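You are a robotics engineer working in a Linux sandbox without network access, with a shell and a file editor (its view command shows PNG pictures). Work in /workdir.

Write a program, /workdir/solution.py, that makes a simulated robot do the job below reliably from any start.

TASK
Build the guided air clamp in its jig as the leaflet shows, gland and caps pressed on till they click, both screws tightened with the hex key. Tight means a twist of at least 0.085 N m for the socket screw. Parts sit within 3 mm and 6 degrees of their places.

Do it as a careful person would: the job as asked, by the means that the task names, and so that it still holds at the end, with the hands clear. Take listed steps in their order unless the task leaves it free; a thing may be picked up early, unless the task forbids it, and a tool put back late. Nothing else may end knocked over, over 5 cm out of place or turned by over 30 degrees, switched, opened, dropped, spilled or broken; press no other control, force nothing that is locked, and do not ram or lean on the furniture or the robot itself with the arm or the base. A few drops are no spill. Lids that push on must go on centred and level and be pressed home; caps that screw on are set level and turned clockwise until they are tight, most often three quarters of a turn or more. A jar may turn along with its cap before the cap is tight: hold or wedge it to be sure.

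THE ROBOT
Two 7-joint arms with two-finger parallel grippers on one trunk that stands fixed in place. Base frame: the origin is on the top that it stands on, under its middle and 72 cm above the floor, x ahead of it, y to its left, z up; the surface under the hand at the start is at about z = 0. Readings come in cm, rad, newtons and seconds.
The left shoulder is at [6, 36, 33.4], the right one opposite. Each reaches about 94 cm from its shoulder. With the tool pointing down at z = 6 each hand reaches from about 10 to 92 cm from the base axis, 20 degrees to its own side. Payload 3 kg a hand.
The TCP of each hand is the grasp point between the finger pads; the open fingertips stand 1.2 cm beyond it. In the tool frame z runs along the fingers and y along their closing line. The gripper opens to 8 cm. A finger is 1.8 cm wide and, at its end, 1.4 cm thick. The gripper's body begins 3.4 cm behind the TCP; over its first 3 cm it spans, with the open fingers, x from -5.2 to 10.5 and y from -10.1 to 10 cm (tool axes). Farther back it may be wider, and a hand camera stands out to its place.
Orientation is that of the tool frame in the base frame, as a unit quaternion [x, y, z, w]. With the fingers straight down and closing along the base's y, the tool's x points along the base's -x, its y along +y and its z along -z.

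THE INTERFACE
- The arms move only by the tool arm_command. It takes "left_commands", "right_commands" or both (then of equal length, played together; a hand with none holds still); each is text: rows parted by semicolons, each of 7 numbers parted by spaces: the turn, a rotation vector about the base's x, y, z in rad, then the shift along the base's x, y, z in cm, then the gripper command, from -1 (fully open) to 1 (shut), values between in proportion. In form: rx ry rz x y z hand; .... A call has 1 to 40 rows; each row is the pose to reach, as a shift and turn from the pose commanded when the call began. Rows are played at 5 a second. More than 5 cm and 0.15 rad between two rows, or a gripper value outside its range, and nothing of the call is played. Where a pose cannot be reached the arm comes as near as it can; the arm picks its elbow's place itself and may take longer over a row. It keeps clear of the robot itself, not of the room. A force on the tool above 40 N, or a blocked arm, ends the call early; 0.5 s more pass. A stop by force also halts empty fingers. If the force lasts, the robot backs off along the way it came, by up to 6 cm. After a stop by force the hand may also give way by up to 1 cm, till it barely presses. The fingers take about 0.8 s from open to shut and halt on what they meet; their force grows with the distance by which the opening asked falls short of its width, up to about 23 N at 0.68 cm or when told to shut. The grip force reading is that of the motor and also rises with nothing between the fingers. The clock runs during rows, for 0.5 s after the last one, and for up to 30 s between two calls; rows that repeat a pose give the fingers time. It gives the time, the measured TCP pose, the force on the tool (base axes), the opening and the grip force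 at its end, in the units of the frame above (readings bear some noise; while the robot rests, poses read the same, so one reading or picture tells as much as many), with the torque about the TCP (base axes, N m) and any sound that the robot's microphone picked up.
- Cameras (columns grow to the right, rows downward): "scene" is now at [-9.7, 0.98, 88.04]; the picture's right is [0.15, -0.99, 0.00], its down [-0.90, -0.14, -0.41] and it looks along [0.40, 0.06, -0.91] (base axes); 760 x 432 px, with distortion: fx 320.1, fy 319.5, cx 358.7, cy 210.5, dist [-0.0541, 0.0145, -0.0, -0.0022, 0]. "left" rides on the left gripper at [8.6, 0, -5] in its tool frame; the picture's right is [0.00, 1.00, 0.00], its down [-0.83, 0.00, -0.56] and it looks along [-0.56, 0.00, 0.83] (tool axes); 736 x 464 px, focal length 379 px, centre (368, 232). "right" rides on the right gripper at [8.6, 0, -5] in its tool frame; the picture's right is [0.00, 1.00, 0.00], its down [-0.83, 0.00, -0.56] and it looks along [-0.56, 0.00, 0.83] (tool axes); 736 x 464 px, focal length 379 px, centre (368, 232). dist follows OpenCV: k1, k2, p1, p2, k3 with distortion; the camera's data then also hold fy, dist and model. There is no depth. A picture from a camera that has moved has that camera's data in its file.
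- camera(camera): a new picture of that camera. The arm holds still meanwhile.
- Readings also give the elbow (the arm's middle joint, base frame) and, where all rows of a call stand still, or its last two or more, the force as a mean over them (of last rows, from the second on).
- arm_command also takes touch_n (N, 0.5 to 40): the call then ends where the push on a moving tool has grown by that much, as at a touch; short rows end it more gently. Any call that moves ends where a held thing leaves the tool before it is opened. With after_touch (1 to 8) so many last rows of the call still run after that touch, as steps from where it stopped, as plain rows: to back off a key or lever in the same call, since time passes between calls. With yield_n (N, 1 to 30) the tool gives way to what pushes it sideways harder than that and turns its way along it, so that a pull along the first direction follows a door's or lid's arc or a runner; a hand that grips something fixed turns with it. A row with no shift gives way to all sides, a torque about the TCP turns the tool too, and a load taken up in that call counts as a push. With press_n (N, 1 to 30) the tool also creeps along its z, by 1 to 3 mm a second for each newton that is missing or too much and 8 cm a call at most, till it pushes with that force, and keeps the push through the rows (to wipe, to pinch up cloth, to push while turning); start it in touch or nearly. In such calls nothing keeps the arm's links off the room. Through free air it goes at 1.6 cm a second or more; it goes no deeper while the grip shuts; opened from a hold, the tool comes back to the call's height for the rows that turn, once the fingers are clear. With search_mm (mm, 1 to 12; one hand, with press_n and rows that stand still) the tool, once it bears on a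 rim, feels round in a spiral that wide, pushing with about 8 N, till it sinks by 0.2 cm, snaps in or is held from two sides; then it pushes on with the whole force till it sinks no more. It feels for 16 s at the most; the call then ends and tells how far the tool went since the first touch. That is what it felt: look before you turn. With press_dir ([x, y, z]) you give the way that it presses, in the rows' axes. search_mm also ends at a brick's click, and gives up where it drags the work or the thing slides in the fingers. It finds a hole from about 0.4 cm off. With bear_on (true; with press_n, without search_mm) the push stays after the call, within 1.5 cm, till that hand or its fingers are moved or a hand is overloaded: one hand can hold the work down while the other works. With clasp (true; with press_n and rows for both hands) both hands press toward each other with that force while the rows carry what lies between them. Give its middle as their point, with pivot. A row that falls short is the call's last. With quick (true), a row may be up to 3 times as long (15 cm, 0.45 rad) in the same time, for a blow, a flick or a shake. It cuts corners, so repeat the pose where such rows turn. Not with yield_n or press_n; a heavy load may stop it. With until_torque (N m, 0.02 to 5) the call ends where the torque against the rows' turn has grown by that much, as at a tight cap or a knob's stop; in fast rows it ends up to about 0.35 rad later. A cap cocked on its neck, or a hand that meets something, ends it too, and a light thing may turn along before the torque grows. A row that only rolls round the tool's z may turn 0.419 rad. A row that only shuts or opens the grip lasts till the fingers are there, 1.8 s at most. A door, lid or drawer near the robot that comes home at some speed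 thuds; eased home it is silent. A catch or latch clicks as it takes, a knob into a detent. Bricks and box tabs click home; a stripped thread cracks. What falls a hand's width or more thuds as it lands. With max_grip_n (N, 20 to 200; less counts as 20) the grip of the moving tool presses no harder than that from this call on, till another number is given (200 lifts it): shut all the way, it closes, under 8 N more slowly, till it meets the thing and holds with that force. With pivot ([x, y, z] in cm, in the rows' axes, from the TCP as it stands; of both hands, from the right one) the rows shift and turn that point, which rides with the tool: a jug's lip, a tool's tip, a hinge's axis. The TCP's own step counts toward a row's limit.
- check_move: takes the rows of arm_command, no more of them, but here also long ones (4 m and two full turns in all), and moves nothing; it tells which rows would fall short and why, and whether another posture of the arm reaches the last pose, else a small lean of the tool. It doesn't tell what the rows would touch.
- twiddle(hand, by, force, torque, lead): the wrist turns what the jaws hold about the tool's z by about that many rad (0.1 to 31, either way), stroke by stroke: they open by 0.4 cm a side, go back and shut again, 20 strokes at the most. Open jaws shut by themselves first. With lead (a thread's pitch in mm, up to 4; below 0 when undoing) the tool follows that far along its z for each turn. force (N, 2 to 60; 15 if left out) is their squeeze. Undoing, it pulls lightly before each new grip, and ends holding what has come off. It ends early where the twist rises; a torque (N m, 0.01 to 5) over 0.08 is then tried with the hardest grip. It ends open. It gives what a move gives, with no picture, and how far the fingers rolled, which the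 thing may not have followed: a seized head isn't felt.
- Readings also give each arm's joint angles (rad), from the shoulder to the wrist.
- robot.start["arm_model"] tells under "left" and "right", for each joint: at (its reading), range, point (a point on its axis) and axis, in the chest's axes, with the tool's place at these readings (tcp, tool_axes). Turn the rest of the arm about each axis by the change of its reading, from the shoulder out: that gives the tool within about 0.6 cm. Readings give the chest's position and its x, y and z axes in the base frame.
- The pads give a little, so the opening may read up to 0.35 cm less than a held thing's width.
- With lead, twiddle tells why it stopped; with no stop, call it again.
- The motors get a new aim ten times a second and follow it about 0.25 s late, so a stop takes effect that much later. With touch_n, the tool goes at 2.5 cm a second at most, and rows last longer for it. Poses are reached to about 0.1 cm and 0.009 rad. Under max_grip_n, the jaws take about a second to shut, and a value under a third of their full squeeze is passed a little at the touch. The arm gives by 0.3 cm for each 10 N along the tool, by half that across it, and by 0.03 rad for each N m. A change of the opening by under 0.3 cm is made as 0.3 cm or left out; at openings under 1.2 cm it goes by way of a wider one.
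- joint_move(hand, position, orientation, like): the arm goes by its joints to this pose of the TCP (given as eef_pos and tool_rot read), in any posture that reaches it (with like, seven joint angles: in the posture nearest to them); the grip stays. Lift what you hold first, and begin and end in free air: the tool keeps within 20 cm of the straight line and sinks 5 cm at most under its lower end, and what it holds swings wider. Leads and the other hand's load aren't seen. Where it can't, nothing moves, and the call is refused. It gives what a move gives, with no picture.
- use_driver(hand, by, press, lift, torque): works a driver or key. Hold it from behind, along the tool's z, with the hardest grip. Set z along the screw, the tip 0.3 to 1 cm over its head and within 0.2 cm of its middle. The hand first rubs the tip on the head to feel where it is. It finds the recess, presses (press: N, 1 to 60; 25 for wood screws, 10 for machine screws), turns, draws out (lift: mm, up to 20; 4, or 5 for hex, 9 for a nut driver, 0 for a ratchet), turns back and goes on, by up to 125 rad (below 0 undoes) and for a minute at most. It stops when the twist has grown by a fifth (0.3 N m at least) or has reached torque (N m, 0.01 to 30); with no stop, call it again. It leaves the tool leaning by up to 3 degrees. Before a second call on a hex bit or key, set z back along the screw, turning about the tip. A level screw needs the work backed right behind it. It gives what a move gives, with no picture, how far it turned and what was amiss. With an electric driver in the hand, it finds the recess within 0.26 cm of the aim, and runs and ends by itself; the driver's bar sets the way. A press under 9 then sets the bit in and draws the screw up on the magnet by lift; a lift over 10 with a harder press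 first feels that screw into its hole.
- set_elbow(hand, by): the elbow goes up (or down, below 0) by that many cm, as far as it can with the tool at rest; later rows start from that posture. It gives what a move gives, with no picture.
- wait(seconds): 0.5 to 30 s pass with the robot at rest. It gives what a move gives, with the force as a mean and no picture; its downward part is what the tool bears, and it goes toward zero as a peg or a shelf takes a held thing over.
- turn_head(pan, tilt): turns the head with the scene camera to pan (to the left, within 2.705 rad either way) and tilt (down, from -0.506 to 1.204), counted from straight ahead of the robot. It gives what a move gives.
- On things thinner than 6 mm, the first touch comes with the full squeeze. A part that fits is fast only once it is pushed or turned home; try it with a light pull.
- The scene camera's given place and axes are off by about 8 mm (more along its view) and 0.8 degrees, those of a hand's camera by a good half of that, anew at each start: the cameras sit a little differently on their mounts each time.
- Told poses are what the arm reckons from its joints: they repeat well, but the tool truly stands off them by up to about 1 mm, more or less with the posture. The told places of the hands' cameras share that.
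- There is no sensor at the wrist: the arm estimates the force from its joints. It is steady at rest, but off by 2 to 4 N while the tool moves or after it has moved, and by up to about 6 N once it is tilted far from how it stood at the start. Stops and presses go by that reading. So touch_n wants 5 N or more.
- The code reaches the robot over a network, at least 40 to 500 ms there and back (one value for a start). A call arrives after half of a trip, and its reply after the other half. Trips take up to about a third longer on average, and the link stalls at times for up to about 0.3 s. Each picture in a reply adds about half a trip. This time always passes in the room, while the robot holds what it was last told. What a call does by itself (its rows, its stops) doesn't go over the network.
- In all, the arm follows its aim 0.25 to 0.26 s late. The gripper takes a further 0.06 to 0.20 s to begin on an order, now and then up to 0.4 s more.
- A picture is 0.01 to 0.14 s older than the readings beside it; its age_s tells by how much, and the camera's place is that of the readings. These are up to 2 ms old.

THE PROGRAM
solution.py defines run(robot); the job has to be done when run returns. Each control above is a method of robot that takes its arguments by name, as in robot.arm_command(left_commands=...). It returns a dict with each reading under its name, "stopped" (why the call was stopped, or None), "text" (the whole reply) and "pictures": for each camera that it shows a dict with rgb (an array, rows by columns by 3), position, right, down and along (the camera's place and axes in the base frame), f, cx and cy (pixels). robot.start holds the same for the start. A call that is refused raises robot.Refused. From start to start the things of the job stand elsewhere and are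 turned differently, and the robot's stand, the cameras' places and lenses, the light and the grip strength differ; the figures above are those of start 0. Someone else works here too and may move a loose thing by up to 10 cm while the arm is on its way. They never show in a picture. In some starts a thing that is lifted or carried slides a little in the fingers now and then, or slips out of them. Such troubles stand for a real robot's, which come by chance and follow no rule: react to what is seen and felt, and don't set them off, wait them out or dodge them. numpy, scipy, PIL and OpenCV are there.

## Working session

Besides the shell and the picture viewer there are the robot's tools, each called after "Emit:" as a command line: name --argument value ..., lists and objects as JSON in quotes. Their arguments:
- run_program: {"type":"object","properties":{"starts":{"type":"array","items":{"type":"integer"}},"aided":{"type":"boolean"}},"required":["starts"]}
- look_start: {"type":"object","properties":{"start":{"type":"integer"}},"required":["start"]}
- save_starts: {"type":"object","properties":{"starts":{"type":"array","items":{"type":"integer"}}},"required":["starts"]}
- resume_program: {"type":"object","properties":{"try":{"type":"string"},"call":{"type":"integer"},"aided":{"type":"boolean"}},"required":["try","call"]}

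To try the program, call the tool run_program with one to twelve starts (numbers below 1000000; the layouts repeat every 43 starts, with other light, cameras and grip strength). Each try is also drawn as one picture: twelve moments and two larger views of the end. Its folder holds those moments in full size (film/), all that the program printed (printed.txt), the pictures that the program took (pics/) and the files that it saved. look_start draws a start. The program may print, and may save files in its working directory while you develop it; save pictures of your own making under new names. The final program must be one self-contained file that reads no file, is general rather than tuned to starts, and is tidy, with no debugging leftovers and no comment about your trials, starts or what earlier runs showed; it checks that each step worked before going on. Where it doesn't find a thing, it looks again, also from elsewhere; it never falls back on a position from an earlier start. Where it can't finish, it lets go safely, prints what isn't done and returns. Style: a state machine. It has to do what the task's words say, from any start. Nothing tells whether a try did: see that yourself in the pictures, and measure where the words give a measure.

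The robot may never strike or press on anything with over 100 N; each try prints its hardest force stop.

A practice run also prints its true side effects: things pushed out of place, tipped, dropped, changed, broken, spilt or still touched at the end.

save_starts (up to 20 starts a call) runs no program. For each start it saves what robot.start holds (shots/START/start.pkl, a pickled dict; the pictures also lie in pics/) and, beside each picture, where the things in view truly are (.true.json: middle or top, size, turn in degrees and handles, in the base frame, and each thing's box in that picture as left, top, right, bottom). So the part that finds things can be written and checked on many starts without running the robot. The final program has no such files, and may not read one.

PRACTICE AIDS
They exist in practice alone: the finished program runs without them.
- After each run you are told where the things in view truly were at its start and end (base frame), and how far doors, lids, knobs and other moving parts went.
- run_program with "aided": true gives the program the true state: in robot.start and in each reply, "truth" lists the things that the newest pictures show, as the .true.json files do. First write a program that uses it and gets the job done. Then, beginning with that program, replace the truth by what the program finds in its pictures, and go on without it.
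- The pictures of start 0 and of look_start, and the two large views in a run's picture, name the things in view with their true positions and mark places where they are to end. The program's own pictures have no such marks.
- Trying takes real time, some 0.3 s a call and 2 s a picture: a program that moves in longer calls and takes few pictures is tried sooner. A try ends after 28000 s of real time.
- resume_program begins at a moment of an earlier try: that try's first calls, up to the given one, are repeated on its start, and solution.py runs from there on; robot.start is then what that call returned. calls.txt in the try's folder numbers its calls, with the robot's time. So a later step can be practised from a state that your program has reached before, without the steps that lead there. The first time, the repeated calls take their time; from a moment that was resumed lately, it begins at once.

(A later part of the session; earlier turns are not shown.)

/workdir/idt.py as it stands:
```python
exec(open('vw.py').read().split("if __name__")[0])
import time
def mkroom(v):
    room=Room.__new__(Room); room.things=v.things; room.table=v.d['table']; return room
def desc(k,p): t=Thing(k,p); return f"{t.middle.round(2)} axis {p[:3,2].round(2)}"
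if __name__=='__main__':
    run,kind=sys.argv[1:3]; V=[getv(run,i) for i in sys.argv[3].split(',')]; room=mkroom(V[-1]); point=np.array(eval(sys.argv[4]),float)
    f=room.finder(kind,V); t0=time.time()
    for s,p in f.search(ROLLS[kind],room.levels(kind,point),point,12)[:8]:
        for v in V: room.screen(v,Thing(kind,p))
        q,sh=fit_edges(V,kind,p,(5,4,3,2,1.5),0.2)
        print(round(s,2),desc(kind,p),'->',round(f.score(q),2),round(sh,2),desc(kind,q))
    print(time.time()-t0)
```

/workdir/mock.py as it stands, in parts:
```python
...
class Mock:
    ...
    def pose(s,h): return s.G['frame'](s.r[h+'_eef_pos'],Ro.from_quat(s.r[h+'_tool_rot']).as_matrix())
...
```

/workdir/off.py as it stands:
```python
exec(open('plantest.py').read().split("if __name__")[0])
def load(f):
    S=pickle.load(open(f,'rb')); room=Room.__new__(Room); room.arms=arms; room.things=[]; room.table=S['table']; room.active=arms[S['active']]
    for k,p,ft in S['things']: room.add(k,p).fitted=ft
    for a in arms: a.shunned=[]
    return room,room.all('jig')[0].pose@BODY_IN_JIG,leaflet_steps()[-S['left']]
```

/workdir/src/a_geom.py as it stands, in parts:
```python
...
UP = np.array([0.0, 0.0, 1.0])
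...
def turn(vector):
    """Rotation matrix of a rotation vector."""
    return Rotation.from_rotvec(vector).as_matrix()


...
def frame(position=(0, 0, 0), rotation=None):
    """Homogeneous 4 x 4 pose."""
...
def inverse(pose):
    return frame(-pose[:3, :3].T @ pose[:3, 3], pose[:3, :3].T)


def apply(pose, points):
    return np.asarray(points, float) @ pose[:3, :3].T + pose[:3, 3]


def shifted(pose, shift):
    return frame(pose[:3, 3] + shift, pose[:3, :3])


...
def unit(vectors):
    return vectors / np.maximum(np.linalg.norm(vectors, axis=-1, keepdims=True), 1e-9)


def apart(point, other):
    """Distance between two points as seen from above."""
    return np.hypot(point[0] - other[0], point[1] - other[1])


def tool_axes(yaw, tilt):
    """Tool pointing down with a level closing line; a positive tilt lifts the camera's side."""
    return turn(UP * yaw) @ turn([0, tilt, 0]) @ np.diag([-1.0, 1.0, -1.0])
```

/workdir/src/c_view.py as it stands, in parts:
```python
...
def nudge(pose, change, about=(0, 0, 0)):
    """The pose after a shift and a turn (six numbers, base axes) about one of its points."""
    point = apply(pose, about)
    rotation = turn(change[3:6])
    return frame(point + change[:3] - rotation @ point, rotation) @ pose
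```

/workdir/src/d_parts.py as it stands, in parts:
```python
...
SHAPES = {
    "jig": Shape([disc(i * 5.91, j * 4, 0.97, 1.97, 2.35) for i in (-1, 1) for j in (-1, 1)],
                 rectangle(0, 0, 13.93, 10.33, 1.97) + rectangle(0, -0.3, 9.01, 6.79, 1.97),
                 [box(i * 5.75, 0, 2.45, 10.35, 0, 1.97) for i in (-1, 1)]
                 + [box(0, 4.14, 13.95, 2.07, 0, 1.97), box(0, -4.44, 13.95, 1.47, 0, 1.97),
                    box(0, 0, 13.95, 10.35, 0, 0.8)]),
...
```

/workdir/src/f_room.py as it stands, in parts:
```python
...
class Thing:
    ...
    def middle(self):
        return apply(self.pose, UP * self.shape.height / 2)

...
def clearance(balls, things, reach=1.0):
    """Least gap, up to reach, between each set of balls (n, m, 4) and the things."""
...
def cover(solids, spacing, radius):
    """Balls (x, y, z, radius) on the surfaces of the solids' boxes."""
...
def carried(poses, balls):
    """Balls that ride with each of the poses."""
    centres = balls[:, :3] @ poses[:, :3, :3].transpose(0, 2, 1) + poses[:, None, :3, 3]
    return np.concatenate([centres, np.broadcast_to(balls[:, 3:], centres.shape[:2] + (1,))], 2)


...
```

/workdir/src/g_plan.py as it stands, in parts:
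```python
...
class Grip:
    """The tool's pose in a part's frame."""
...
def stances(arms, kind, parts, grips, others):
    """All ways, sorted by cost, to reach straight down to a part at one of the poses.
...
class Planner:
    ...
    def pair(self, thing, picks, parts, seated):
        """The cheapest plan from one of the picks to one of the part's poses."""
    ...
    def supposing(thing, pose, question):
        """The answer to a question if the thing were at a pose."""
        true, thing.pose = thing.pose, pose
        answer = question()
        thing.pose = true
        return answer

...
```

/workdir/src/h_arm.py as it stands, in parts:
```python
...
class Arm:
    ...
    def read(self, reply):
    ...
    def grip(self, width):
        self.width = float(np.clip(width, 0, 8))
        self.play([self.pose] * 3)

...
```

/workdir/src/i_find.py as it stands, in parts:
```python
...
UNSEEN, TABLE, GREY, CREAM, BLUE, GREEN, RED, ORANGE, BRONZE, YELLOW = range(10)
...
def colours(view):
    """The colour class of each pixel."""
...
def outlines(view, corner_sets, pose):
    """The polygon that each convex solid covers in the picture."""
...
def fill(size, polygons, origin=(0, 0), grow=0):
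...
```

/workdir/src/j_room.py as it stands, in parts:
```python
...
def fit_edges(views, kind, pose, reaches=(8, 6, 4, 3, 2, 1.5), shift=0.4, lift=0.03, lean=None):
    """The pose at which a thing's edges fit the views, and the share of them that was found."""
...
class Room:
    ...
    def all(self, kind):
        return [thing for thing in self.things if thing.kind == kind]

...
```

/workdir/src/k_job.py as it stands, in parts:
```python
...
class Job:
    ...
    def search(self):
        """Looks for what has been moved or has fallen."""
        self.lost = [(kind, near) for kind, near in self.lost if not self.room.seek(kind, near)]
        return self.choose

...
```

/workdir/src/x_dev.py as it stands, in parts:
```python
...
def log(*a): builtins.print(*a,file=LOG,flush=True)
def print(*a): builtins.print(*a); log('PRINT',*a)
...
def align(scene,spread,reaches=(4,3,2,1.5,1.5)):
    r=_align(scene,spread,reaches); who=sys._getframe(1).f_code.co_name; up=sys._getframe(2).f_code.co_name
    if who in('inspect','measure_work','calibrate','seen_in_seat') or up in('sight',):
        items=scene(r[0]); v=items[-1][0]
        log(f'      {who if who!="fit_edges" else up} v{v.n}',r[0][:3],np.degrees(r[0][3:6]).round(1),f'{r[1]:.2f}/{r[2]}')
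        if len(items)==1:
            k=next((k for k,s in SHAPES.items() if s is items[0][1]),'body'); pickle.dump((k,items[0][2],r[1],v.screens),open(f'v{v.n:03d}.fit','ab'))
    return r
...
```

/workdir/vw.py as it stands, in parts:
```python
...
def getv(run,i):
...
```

```bash
cd /workdir && L=runs/067_start159/log.txt; n=$(grep -n "choose.* plate" $L | head -1 | cut -d: -f1); sed -n "$n,+110p" $L | grep -v REFUSED | cut -c1-180
```

```text
choose call 253 t=632 plate
   PLAN plate right seat c0.2 tilt 20 from [19.06  1.85  0.59] grip [0.   0.   1.59] w 3
grasp call 260 t=658 
      sight v58 [-0.02 -0.08  0.03] [ 0. -0.  0.] 1.00/152
      [3 ] z=1.54 err [-0.01 -0.01  0.  ] f [0.8, 0.4, 2.5] w 2.96   
insert call 268 t=678 
      inspect v59 [ 0.06 -0.01  0.01] [-0.  -0.2  0.1] 0.98/102
      measure_work v59 [ 0.03 -0.02  0.06] [0.  0.1 0.1] 0.85/162
      [7 touch_=8] z=11.35 err [-0.    0.07  0.37] f [0.2, -1.3, 1.6] w 2.96 stopped in row 7 (right hand): the force on the tool changed  
      height 0.02
check_seat call 275 t=692 
      measure_work v60 [ 0.02  0.   -0.05] [ 0.3  0.1 -0.4] 0.73/382
      seen_in_seat v60 [0.07 0.07 0.08] [] 0.95/120
      seen_in_seat v60 [ 0.07  0.05 -0.39] [] 0.97/123
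      SEAT plate 0.08 v60
choose call 277 t=694 cap
   PLAN cap left seat c0.1 tilt 20 from [38.65 -9.71  0.76] grip [-0.    0.    1.62] w 1.8
grasp call 285 t=716 
      sight v62 [ 0.01  0.08 -0.  ] [-0. -0.  0.] 0.90/89
      [3 ] z=1.65 err [-0.01  0.    0.  ] f [0.5, 2.1, 0.9] w 1.71   
insert call 293 t=736 
      inspect v63 [-0.04 -0.    0.02] [-0.   0.4  0. ] 0.93/59
      measure_work v63 [0.05 0.05 0.08] [-0.   0.1 -0. ] 0.73/407
      [18 touch_=6] z=12.79 err [-0.01 -0.03  0.44] f [-0.5, 2.6, 3.1] w 1.71 stopped in row 15 (left hand): the force on the tool changed  
      height 0.09
click call 297 t=744 
      [10 press_=28] z=12.55 err [ 0.02 -0.1  -0.24] f [-5.2, 9.2, 27.9] w 1.68  snap 
      [3 ] z=14.64 err [-0.03  0.16 -0.93] f [0.7, 2.0, -0.8] w 2.7   
check_seat call 300 t=751 
      measure_work v64 [0.09 0.07 0.02] [-0.1  0.3  0.2] 0.74/435
      seen_in_seat v64 [-0.05  0.05  0.08] [] 0.94/89
      seen_in_seat v64 [-0.03  0.01  0.05] [] 0.29/89
      SEAT cap 0.08 v64
choose call 302 t=754 cap
   PLAN cap left seat c0.1 tilt 20 from [ 35.48 -23.41   0.76] grip [-0.   -0.    1.62] w 1.8
grasp call 305 t=757 
      sight v66 [0.06 0.03 0.  ] [-0.  0.  0.] 0.83/89
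      [3 ] z=1.65 err [ 0.   -0.01  0.02] f [1.9, 0.9, 1.4] w 1.65   
      [11 ] z=19.88 err [-0.06 -0.01 -0.62] f [0.7, 2.1, -2.0] w 0.0 stopped in row 9 (left hand): the held thing left the tool;  thud 
note_drop call 311 t=774 
PRINT The cap slipped out of the fingers.
back_off call 311 t=774 
search call 313 t=778 
   SEEK cap [ 35.48 -23.4    0.75] -> (array([ 30.73, -22.3 ,   0.9 ]), 'tilt', 91, 'TRUE [30.7, -22.5, 0.9] tilt 86 yaw -158.0') v70
choose call 322 t=791 cap
   PLAN cap right seat c0.2 tilt 20 from [51.09 -7.38  0.75] grip [ 0.   -0.    1.62] w 1.8
grasp call 331 t=816 
      sight v72 [ 0.02 -0.04  0.01] [-0.  0. -0.] 0.90/89
      [3 ] z=1.62 err [0.   0.   0.01] f [-2.3, 0.4, 2.8] w 1.65   
insert call 339 t=836 
      inspect v73 [-0.06 -0.01  0.05] [0.  0.5 0. ] 0.92/66
      measure_work v73 [0.03 0.02 0.02] [-0.1  0.1  0.3] 0.68/262
      [17 touch_=6] z=12.85 err [0.09 0.07 0.53] f [-0.5, -0.5, 1.7] w 1.65 stopped in row 15 (right hand): the force on the tool change  
      height 0.18
click call 343 t=844 
      [10 press_=28] z=12.60 err [ 0.05  0.11 -0.25] f [-1.7, -6.8, 27.6] w 1.65  snap 
      [3 ] z=14.68 err [-0.1  -0.14 -0.94] f [-1.0, 0.4, 1.6] w 2.75   
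check_seat call 346 t=851 
      measure_work v74 [ 0.05 -0.07  0.02] [ 0.  -0.   0.9] 0.65/244
      measure_work v74 [ 0.05 -0.07  0.02] [ 0. -0.  1.] 0.66/244
      seen_in_seat v74 [ 0.06 -0.    0.15] [] 0.79/89
      seen_in_seat v74 [ 0.1  -0.06 -0.24] [] 0.79/89
      SEAT cap 0.15 v74
choose call 348 t=854 cap
   PLAN cap right seat c2.9 tilt 30 from [ 30.73 -22.3    0.9 ] grip [0.7  0.   1.68] w 1.8
grasp call 351 t=856 
      sight v76 [-0.03 -0.02 -0.  ] [0.1 0.  1.5] 0.50/106
      sight v76 [-0.01 -0.13  0.  ] [ 0.3  0.1 -0.3] 0.48/106
      [3 ] z=1.63 err [-0.01  0.    0.  ] f [0.5, -0.5, 1.0] w 1.59   
insert call 359 t=880 
      inspect v77 [ 0.02 -0.01  0.01] [ 0.   1.3 -0. ] 0.38/90
      inspect v77 [-0.05 -0.   -0.14] [ 0.   0.9 -0. ] 0.26/90
      inspect v77 [ 0.04 -0.    0.03] [ 0.   1.1 -0. ] 0.38/88
      inspect v77 [ 0.06 -0.   -0.03] [ 0.   1.4 -0. ] 0.34/91
      inspect v77 [-0.02 -0.   -0.01] [ 0.   0.1 -0. ] 0.27/94
      inspect v77 [-0.12  0.01 -0.1 ] [-0.   0.2  0. ] 0.25/89
      inspect v77 [-0.05 -0.   -0.12] [ 0.   0.8 -0. ] 0.35/94
      measure_work v77 [ 0.09 -0.01  0.05] [-0.3  0.   0.3] 0.78/623
      [17 touch_=6] z=13.82 err [0.01 0.02 1.56] f [1.1, -0.7, 2.5] w 1.59 stopped in row 4 (right hand): the force on the tool changed  
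      height 1.21
      [10 press_=10 search=3] z=13.81 err [-0.18 -0.02 -0.01] f [2.1, 0.7, 7.5] w 1.59   
      [10 press_=10 search=3] z=13.79 err [-0.23  0.05 -0.02] f [2.5, 0.5, 5.0] w 1.59   
insert call 366 t=922 
      inspect v78 [ 0.02 -0.01  0.01] [ 0.   0.8 -0. ] 0.39/90
      inspect v78 [-0.07 -0.   -0.13] [ 0.   0.5 -0. ] 0.28/90
      inspect v78 [ 0.04 -0.01  0.02] [ 0.   0.6 -0. ] 0.36/88
      inspect v78 [ 0.09 -0.01 -0.05] [ 0.  2. -0.] 0.32/90
      inspect v78 [ 0.03 -0.   -0.02] [ 0.   2.6 -0. ] 0.29/94
      inspect v78 [-0.09 -0.   -0.11] [ 0.   0.4 -0. ] 0.24/88
      inspect v78 [-0.05 -0.   -0.12] [ 0.   0.9 -0. ] 0.36/94
      measure_work v78 [0.06 0.04 0.03] [-0.2 -0.  -0.2] 0.76/625
      [18 touch_=6] z=13.82 err [0.07 0.05 1.58] f [1.8, 1.6, 0.2] w 1.59 stopped in row 5 (right hand): the force on the tool changed  
      height 1.23
      [10 press_=10 search=3] z=13.81 err [-0.26  0.01 -0.01] f [3.1, 1.9, 9.2] w 1.59   
      [10 press_=10 search=3] z=13.79 err [-0.24  0.03 -0.02] f [3.2, -0.5, 5.4] w 1.59   
insert call 373 t=964 
      inspect v79 [ 0.07 -0.   -0.01] [ 0.   2.9 -0. ] 0.35/88
      inspect v79 [-0.08 -0.   -0.11] [ 0.   0.1 -0. ] 0.32/90
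      inspect v79 [0.01 0.   0.05] [-0.   0.9 -0. ] 0.36/88
      inspect v79 [ 0.05 -0.   -0.02] [ 0.   1.5 -0. ] 0.30/90
      inspect v79 [ 0.03 -0.02 -0.03] [ 0.1  2.5 -0.1] 0.29/94
      inspect v79 [-0.07 -0.   -0.11] [ 0.  -0.2 -0. ] 0.27/88
      inspect v79 [-0.04  0.   -0.13] [-0.   0.5  0. ] 0.36/94
      measure_work v79 [0.07 0.04 0.03] [-0.1 -0.  -0.3] 0.76/621
      [17 touch_=6] z=13.82 err [0.02 0.06 1.57] f [3.4, 2.0, 1.3] w 1.59 stopped in row 5 (right hand): the force on the tool changed  
      height 1.22
      [10 press_=10 search=3] z=13.77 err [-0.2   0.07 -0.05] f [2.1, -1.1, 8.3] w 1.59   
      [10 press_=10 search=3] z=13.79 err [-0.17  0.06  0.02] f [2.9, 1.5, 6.6] w 1.59   
PRINT Trouble: the cap does not go in.
back_off call 380 t=1006 
put_back call 381 t=1007 
```

```bash
cd /workdir && cat vw.py | sed -n '/__main__/,$p'; python vw.py 067_start150 89,90,91,92,94,100 0,0,736,464 0.8
```

```text
if __name__=='__main__':
    run=sys.argv[1]; crop=eval(sys.argv[3]) if len(sys.argv)>3 else (0,0,736,464); sc=float(sys.argv[4]) if len(sys.argv)>4 else .6
    ims=[];L=[]
    for i in sys.argv[2].split(','):
        lab={'l':1,'u':2}.get(i[-1],0); v=getv(run,i.strip('lu')); best={}
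        for k,p,s,scr in v.fits:
            if k not in best or s>best[k][0]: best[k]=(s,(k,p,scr))
        ims.append(show(v,[b[1] for b in best.values()],crop,sc,lab)); L.append(i)
    mont(ims,min(len(ims),max(1,int(1500//ims[0].shape[1]))),'v/a.png',L)
```

View /workdir/v/a.png

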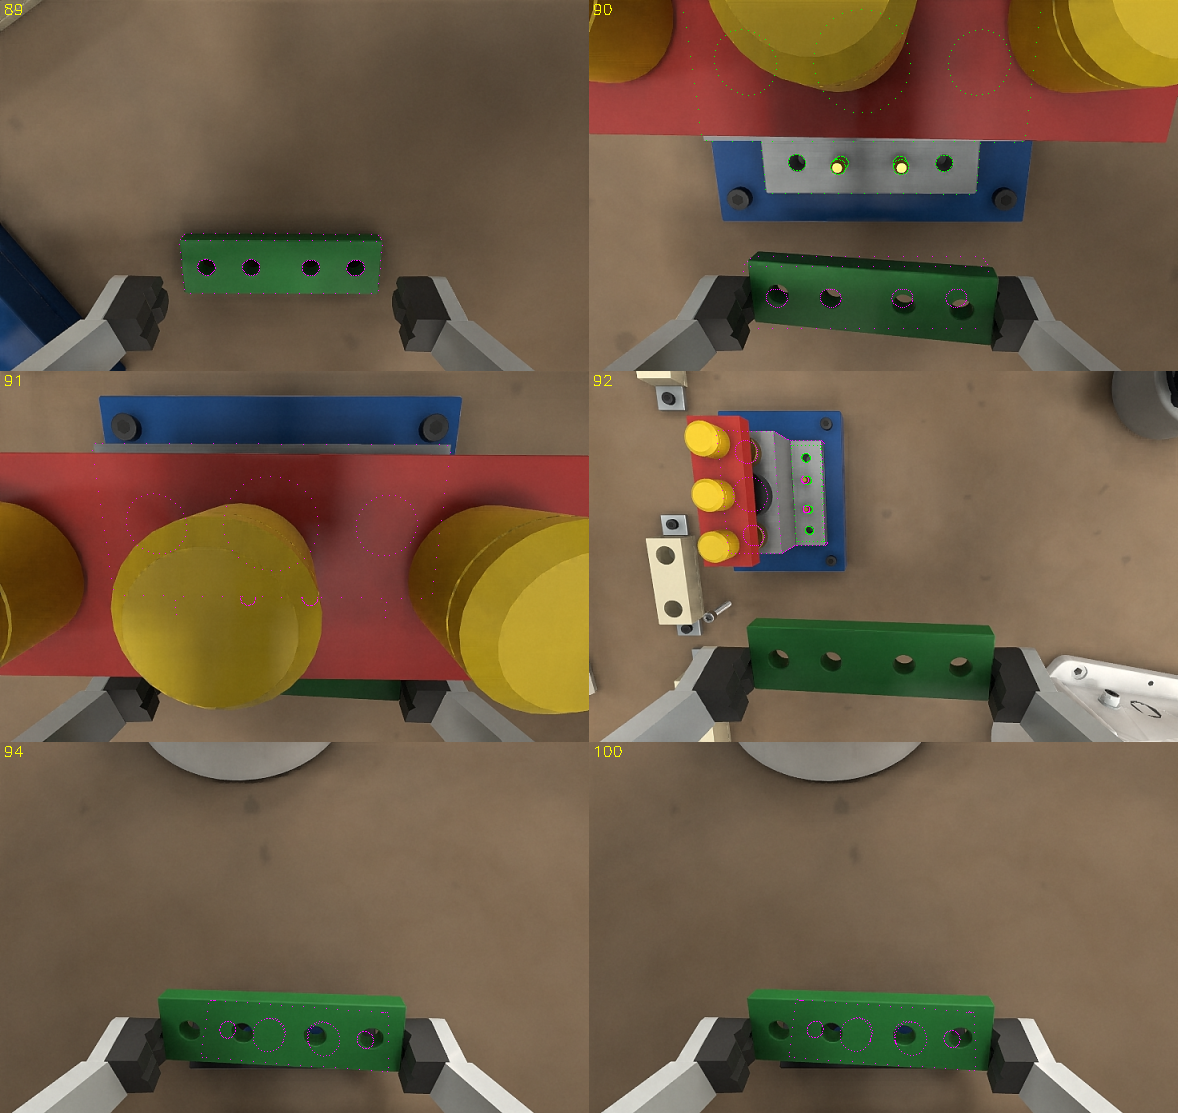

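```bash
cd /workdir && grep -h "touch_=15" runs/06[137]_start*/log.txt | cut -c1-120; L=runs/067_start159/log.txt; grep -n "SEEK\|PLAN\|PRINT\|sight" $L | sed -n '/slipped/,$p' | cut -c1-170 | head -50; python vw.py 067_start159 68,69,70,76,77 218,132,518,400 1.3
```

```text
      [18 touch_=15] z=4.59 err [ 2.34 -0.    0.01] f [-0.2, -0.1, 0.6] w 8.01 stopped in row 8 (right hand): the force 
218:PRINT The cap slipped out of the fingers.
221:   SEEK cap [ 35.48 -23.4    0.75] -> (array([ 30.73, -22.3 ,   0.9 ]), 'tilt', 91, 'TRUE [30.7, -22.5, 0.9] tilt 86 yaw -158.0') v70
223:   PLAN cap right seat c0.2 tilt 20 from [51.09 -7.38  0.75] grip [ 0.   -0.    1.62] w 1.8
225:      sight v72 [ 0.02 -0.04  0.01] [-0.  0. -0.] 0.90/89
242:   PLAN cap right seat c2.9 tilt 30 from [ 30.73 -22.3    0.9 ] grip [0.7  0.   1.68] w 1.8
244:      sight v76 [-0.03 -0.02 -0.  ] [0.1 0.  1.5] 0.50/106
245:      sight v76 [-0.01 -0.13  0.  ] [ 0.3  0.1 -0.3] 0.48/106
286:PRINT Trouble: the cap does not go in.
299:      sight v81 [0.02 0.07 0.  ] [-0.3 -0.1 -0.7] 0.29/104
300:      sight v81 [-0.05  0.39  0.  ] [-0.7 -0.2 -0.8] 0.55/104
302:   PLAN cap right seat c2.6 tilt 30 from [ 30.74 -21.86   0.9 ] grip [0.71 0.   1.67] w 1.8
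304:      sight v83 [-0.    0.01  0.  ] [-0.1 -0.   1.1] 0.40/106
305:      sight v83 [ 0.01 -0.09  0.  ] [ 0.3  0.1 -0.2] 0.52/106
346:PRINT Trouble: the cap does not go in.
359:      sight v88 [-0.01  0.26  0.  ] [-0.3 -0.1 -0.4] 0.55/104
360:      sight v88 [-0.01  0.27  0.  ] [-0.5 -0.1 -0.4] 0.53/104
362:   PLAN cap right seat c2.6 tilt 30 from [ 30.69 -21.58   0.9 ] grip [0.71 0.   1.66] w 1.8
364:      sight v90 [ 0.02 -0.07 -0.  ] [0.2 0.  0. ] 0.44/106
365:      sight v90 [0.   0.01 0.  ] [-0.6 -0.1  0.1] 0.46/106
406:PRINT Trouble: the cap does not go in.
419:      sight v95 [-0.    0.06  0.  ] [-0.8 -0.2 -0.9] 0.57/104
420:      sight v95 [-0.01  0.07  0.  ] [-0.8 -0.2 -0.9] 0.56/104
422:   PLAN cap right seat c2.5 tilt 30 from [ 30.66 -21.52   0.91] grip [0.72 0.   1.66] w 1.8
424:      sight v97 [ 0.02 -0.05  0.  ] [0.3 0.1 0.2] 0.51/106
425:      sight v97 [0.01 0.   0.  ] [-0.4 -0.1 -0.2] 0.39/106
468:PRINT Trouble: the cap does not go in.
480:      sight v102 [ 0.06 -0.    0.  ] [-0.5 -0.1 -0.6] 0.58/104
481:      sight v102 [0.05 0.01 0.  ] [-0.5 -0.1 -0.6] 0.56/104
483:   PLAN cap right seat c2.5 tilt 30 from [ 30.61 -21.46   0.91] grip [0.72 0.   1.65] w 1.8
485:      sight v104 [ 0.02 -0.07 -0.  ] [-0.2 -0.   0.1] 0.53/105
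486:      sight v104 [0.01 0.01 0.  ] [-0.3 -0.1 -0.2] 0.44/105
530:PRINT Trouble: the cap does not go in.
543:      sight v109 [-0.04  0.13  0.  ] [-0.4 -0.1 -0.2] 0.49/104
544:      sight v109 [-0.05  0.18  0.  ] [-0.1 -0.  -0.1] 0.53/104
546:   PLAN cap right seat c2.5 tilt 30 from [ 30.56 -21.32   0.91] grip [ 0.73 -0.    1.65] w 1.8
548:      sight v111 [ 0.02 -0.04  0.  ] [-0.2 -0.   0.1] 0.48/104
549:      sight v111 [ 0.01 -0.01  0.  ] [ 0.  0. -0.] 0.47/104
591:PRINT Trouble: the cap does not go in.
604:      sight v116 [0.05 0.16 0.  ] [-0.5 -0.1  0.1] 0.54/104
605:      sight v116 [0.04 0.18 0.  ] [-0.2 -0.   0.1] 0.52/104
607:   PLAN cap right seat c2.5 tilt 30 from [ 30.66 -21.11   0.91] grip [0.74 0.   1.64] w 1.8
609:      sight v118 [ 0.03 -0.06  0.  ] [-0.4 -0.1  0.2] 0.54/104
610:      sight v118 [0.01 0.03 0.  ] [-0.2 -0.   0.3] 0.49/104
651:PRINT Trouble: the cap does not go in.
653:PRINT Not done: fit the cap, fit the seal, fit the block, fit the screw, fit the screw, tighten a screw, tighten a screw, put the key back.
656:PRINT The cap slipped out of the fingers.
659:   SEEK cap [ 32.89 -19.16   0.75] -> (array([ 46.37, -31.8 ,   0.9 ]), 'tilt', 89, 'TRUE [46.4, -31.7, 0.9] tilt 90 yaw 143.0') v126
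662:PRINT Not done: fit the cap, fit the seal, fit the block, fit the screw, fit the screw, tighten a screw, tighten a screw, put the key back.
```

View /workdir/v/a.png

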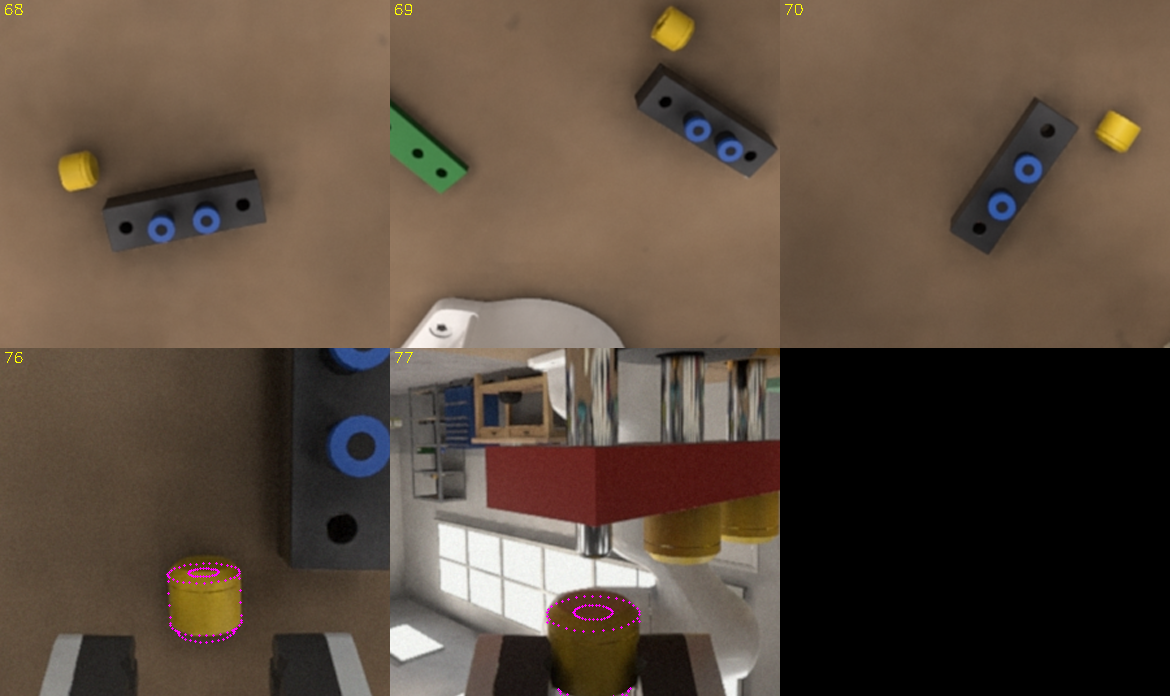

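```bash
cd /workdir && cat > t12.py <<'EOF'
exec(open('idt.py').read().split("if __name__=='__main__':\n    run,kind")[0])
import re
def flip(k,p): return nudge(p,np.r_[0,0,0,np.pi*(UP if abs(p[2,2])<.97 else np.array([1.,0,0]))],UP*SHAPES[k].height/2)
nst=0
for d in sorted(glob.glob('runs/0[4-6]*')):
    try: L=open(d+'/log.txt').read()
    except Exception: continue
    for m in re.finditer(r'PLAN (cap|rod) .* from \[.*? +([\d.]+) *\] grip.*\n(?:.*\n){0,4}?grasp call.*\n(?:.*\n){0,2}? +sight v(\d+)',L):
        k=m[1]
        try: v=getv(d[5:],int(m[3]))
        except Exception: continue
        f=[x for x in v.fits if x[0]==k]
        if not f: continue
        _,p,s,scr=max(f,key=lambda x:x[2]); v.screens=scr
        if p[2,2]>.97:
            nst+=1
            if k=='rod' or nst%25: continue
        a=fit_edges([v],k,p)[1]; b=fit_edges([v],k,flip(k,p))[1]
        print(d[5:],k,m[3],'up %.2f'%p[2,2],'as is %.2f flipped %.2f'%(a,b),'NOGO' if 'the %s does not go in'%k in L else '',flush=True)
EOF
timeout 300 python t12.py; python vw.py 067_start151 75,76,77 0,0,736,464 0.65; ls runs/067_start151/s*.pkl | tail -7
```

```text
042_start44 rod 60 up -0.01 as is 0.64 flipped 0.41 
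044_start1 cap 125 up 0.04 as is 0.78 flipped 0.40 
044_start5 cap 141 up 1.00 as is 0.90 flipped 0.53 
044_start5 cap 159 up 0.03 as is 0.93 flipped 0.52 
061_start27 cap 66 up 1.00 as is 0.89 flipped 0.57 
061_start32 cap 77 up 1.00 as is 0.88 flipped 0.63 
061_start63 cap 73 up 1.00 as is 0.96 flipped 0.64 
067_start159 cap 76 up -0.01 as is 0.49 flipped 0.45 NOGO
067_start159 cap 83 up -0.02 as is 0.49 flipped 0.85 NOGO
067_start159 cap 90 up -0.04 as is 0.46 flipped 0.88 NOGO
067_start159 cap 97 up -0.03 as is 0.49 flipped 0.89 NOGO
067_start159 cap 104 up -0.05 as is 0.53 flipped 0.84 NOGO
067_start159 cap 111 up -0.06 as is 0.48 flipped 0.82 NOGO
067_start159 cap 118 up -0.07 as is 0.55 flipped 0.62 NOGO
067_start160 cap 72 up 1.00 as is 0.92 flipped 0.60 
runs/067_start151/s0273.pkl
runs/067_start151/s0294.pkl
runs/067_start151/s0316.pkl
runs/067_start151/s0372.pkl
runs/067_start151/s0446.pkl
runs/067_start151/s0470.pkl
runs/067_start151/s0545.pkl
```

View /workdir/v/a.png

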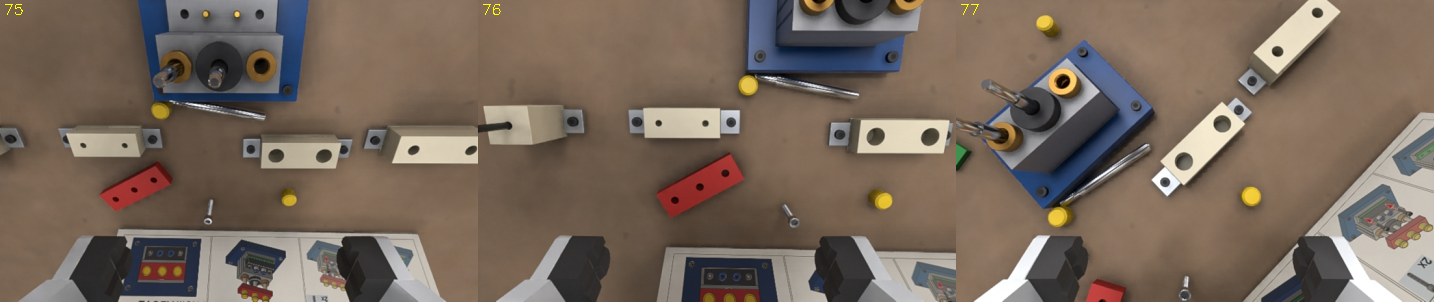

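```bash
cd /workdir && cat > t13.py <<'EOF'
import sys
exec(open('off.py').read())
for f in ('s0294','s0316'):
    room,B,step=load('runs/067_start151/%s.pkl'%f); k=[t for t in room.all('rod') if not t.fitted][0]; P=Planner(room)
    print(f,k.middle.round(1),k.pose[:3,2].round(2),[(t.kind,t.middle[:2].round(0)) for t in room.things if apart(t.middle,k.middle)<16 and not t.fitted])
    w=unit(k.pose[:3,2]*(1,1,0))
    for l in (-18,-14,-10,-7,7,10,14,18):
        t0=time.time(); p=shifted(k.pose,w*l)
        print(l,Thing('rod',p).middle[:2].round(1),clearance(carried(p[None],cover(k.shape.solids,.8,.05)),room.others(k),5).round(1),len(P.supposing(k,p,lambda:P.picks(k,True))),round(time.time()-t0,1))
    others=room.others(k); corners=apply(k.pose,np.vstack(k.shape.corners)); top=corners[corners[:,2]>corners[:,2].max()-.1].mean(0)+UP*.1
    for sh in (-3,0,3):
        grips=[Grip(0,inverse(k.pose)@frame(top+w*sh,tool_axes(yaw,tilt))@frame((x,0,-1.2)),abs(x)+abs(tilt),0,True) for yaw in np.arange(24)*np.pi/12 for tilt,x in ((0,0),(0,.6),(0,-.6),(-.3,-.8),(.3,.8),(.6,.8),(.9,.8))]
        picks=stances(P.arms,'rod',[k.pose],grips,others); print('top',(top+w*sh).round(1),len(picks),end=' ')
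        for s in (-1,1):
          for L in (4,7,12):
            track=np.array([shifted(k.pose,w*s*l) for l in np.linspace(1,L,5)])
            free=[p for p in picks if clearance(carried(track@p.grip.tool,p.grip.fingers),others).min()>0]
            print((s*L,len(free),bool(P.pair(k,free,track[-1:],False))),end=' ')
        print()
EOF
python t13.py
```

```text
s0294 [36.7 10.6  0.5] [-0.2  -0.98 -0.02] [('jig', array([29.,  5.])), ('bush rack', array([40., 13.])), ('cap', array([47., 13.])), ('cap', array([35.,  4.])), ('screw', array([48.,  3.])), ('rod', array([37., 11.]))]
-18 [40.4 28.2] [-1.4] 0 0.1
-14 [39.5 24.3] [-1.6] 0 0.1
-10 [38.7 20.4] [-1.5] 52 1.7
-7 [38.1 17.4] [-0.4] 0 1.7
7 [35.3  3.7] [-0.8] 0 0.1
10 [34.6  0.8] [-0.8] 0 2.1
14 [33.8 -3.1] [-0.5] 456 2.6
18 [33.  -7.1] [-0.1] 606 2.5
top [38.4 18.6  1.2] 101 (-4, 0, False) (-7, 0, False) (-12, 0, False) (4, 8, True) (7, 8, True) (12, 0, False) 
top [37.7 15.7  1.2] 24 (-4, 8, True) (-7, 0, False) (-12, 0, False) (4, 24, True) (7, 24, True) (12, 0, False) 
top [37.1 12.7  1.2] 71 (-4, 12, True) (-7, 4, True) (-12, 0, False) (4, 63, True) (7, 14, False) (12, 0, False) 
s0316 [35.4  4.   0.5] [ 0.2   0.98 -0.01] [('jig', array([29.,  5.])), ('bush rack', array([40., 13.])), ('screw rack', array([39., -8.])), ('plate', array([46., -6.])), ('cap', array([47., 13.])), ('cap', array([35.,  4.])), ('screw', array([48.,  3.])), ('rod', array([35.,  4.]))]
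-18 [ 31.8 -13.6] [4.4] 512 2.3
-14 [32.6 -9.7] [2.6] 592 2.5
-10 [33.4 -5.8] [-0.3] 277 2.4
-7 [34.  -2.9] [-0.5] 0 2.0
7 [36.7 10.9] [0.5] 0 1.8
10 [37.3 13.8] [0.2] 0 1.7
14 [38.1 17.7] [-0.4] 106 1.8
18 [38.9 21.6] [-1.6] 0 0.1
top [34.1 -2.   1.1] 0 (-4, 0, False) (-7, 0, False) (-12, 0, False) (4, 0, False) (7, 0, False) (12, 0, False) 
top [34.7  0.9  1.1] 0 (-4, 0, False) (-7, 0, False) (-12, 0, False) (4, 0, False) (7, 0, False) (12, 0, False) 
top [35.3  3.9  1.1] 0 (-4, 0, False) (-7, 0, False) (-12, 0, False) (4, 0, False) (7, 0, False) (12, 0, False) 
```

```bash
cd /workdir && cat > t14.py <<'EOF'
exec(open('idt.py').read().split("if __name__=='__main__':\n    run,kind")[0])
import re
def flip(k,p): return nudge(p,np.r_[0,0,0,np.pi*(UP if abs(p[2,2])<.97 else np.array([1.,0,0]))],UP*SHAPES[k].height/2)
for i in (76,81,83,88,90,95,97,118):
    v=getv('067_start159',i); _,p,s,scr=v.fits[0]; v.screens=scr
    print(i,[[round(fit_edges([v],'cap',q,r,sh)[1],2) for r,sh in (((8,6,4,3,2,1.5),.4),((24,16,12,8,6,4,3,2,1.5),.6))] for q in (p,flip('cap',p))])
for d in sorted(glob.glob('runs/067*')):
    L=open(d+'/log.txt').read()
    m=re.search(r'PLAN seal \w+ seat.*\n(?:.*\n)*? +inspect v(\d+)',L)
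    if not m: continue
    v=getv(d[5:],int(m[1])); v.screens=v.fits[0][3]; start=v.d['held'][1]; out=[]
    for spread,reaches in (([.15,.03,.15,.005,.05,.005],(8,6,4,3,2,1.5,1.5)),([.15,.03,.15,.03,.05,.03],(8,6,4,3,2,1.5,1.5)),([.15,.03,.15,.03,.05,.03],(20,16,12,8,6,4,3,2,1.5,1.5))):
        x,share,count=align(lambda c:[(v,SHAPES['seal'],v.tool@frame(c[:3],turn(c[3:]))@start,v.pose)],spread,reaches)
        out.append(f'{x[:3].round(2)}{np.degrees(x[3:]).round(1)} {share:.2f}')
    print(d[9:],*out)
    for k in re.findall(r'SEAT seal \S+ v(\d+)',L):
        v=getv(d[5:],int(k)); f=[x for x in v.fits if x[0]=='seal']; p=max(f,key=lambda x:x[2])[1]
        lab=colours(v)[fill(v.size,outlines(v,SHAPES['seal'].hulls,p))]; print('    seat view',k,'share %.2f'%max(x[2] for x in f),'green %.2f'%np.mean(lab==GREEN))
EOF
python t14.py
```

```text
76 [[0.49, 0.49], [0.45, 0.89]]
81 [[0.49, 0.57], [0.93, 0.94]]
83 [[0.39, 0.5], [0.85, 0.84]]
88 [[0.56, 0.53], [0.91, 0.91]]
90 [[0.43, 0.47], [0.89, 0.88]]
95 [[0.56, 0.55], [0.89, 0.9]]
97 [[0.49, 0.53], [0.89, 0.89]]
118 [[0.55, 0.48], [0.62, 0.62]]
start147 [ 0.12  0.   -0.03][-0.   0.2  0. ] 0.86 [ 0.13  0.   -0.03][-0.1  0.2 -0. ] 0.87 [0.06 0.   0.03][ 0.2 -1.4  0.4] 0.77
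    seat view 79 share 0.79 green 0.92
start148 [-0.03 -0.    0.02][-0.  -0.5  0. ] 0.96 [-0.03 -0.    0.02][ 0.  -0.4  0.1] 0.97 [-0.03  0.    0.02][ 0.1 -0.4  0.1] 0.97
    seat view 76 share 0.84 green 0.84
start150 [ 0.15 -0.04 -0.11][ 0.1 -0.1  0. ] 0.30 [ 0.06 -0.03 -0.15][-2.4 -0.4  3.2] 0.56 [ 0.19 -0.01 -0.26][-3.5 -0.3  2.1] 0.69
    seat view 91 share 0.00 green 0.00
    seat view 92 share 0.68 green 0.00
start152 [ 0.17 -0.05  0.1 ][-0.2 -0.4  0.3] 0.97 [ 0.18 -0.03  0.1 ][ 0.2 -0.4  0.9] 0.97 [ 0.18 -0.03  0.1 ][ 0.2 -0.4  0.9] 0.97
    seat view 72 share 0.58 green 0.83
start153 [-0.01  0.01  0.04][ 0.1 -0.9 -0.1] 0.91 [-0.01  0.01  0.04][ 0.1 -1.  -0.3] 0.92 [-0.01  0.01  0.04][ 0.1 -0.9 -0.2] 0.93
    seat view 120 share 0.84 green 0.87
start154 [0.06 0.02 0.02][-0.4 -0.5  0.2] 0.99 [0.07 0.01 0.02][-0.8 -0.6 -0.1] 0.98 [0.07 0.01 0.02][-0.8 -0.6 -0.1] 0.98
    seat view 90 share 0.91 green 0.54
start156 [ 0.02 -0.    0.  ][-0.2 -0.6  0.2] 0.97 [ 0.01 -0.    0.01][-0.1 -0.6  0.4] 0.96 [ 0.01 -0.    0.01][-0.1 -0.6  0.4] 0.96
    seat view 76 share 0.87 green 0.82
start157 [0.19 0.01 0.13][-0.1 -0.2  0.1] 0.99 [0.19 0.01 0.13][-0.1 -0.2  0.1] 0.99 [0.19 0.01 0.13][-0.1 -0.2  0.1] 0.99
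    seat view 76 share 0.79 green 0.90
start158 [-0.04 -0.03  0.01][-0.2 -0.5  0.2] 0.93 [-0.03 -0.02  0.01][-0.  -0.4  0.5] 0.91 [-0.03 -0.02  0.01][-0.  -0.4  0.6] 0.91
    seat view 82 share 0.83 green 0.86
start160 [-0.03  0.02  0.03][ 0.  -0.4 -0.1] 0.95 [-0.03  0.01  0.03][-0.1 -0.4 -0.3] 0.93 [-0.03  0.01  0.03][-0.1 -0.4 -0.3] 0.93
    seat view 78 share 0.82 green 0.91
```

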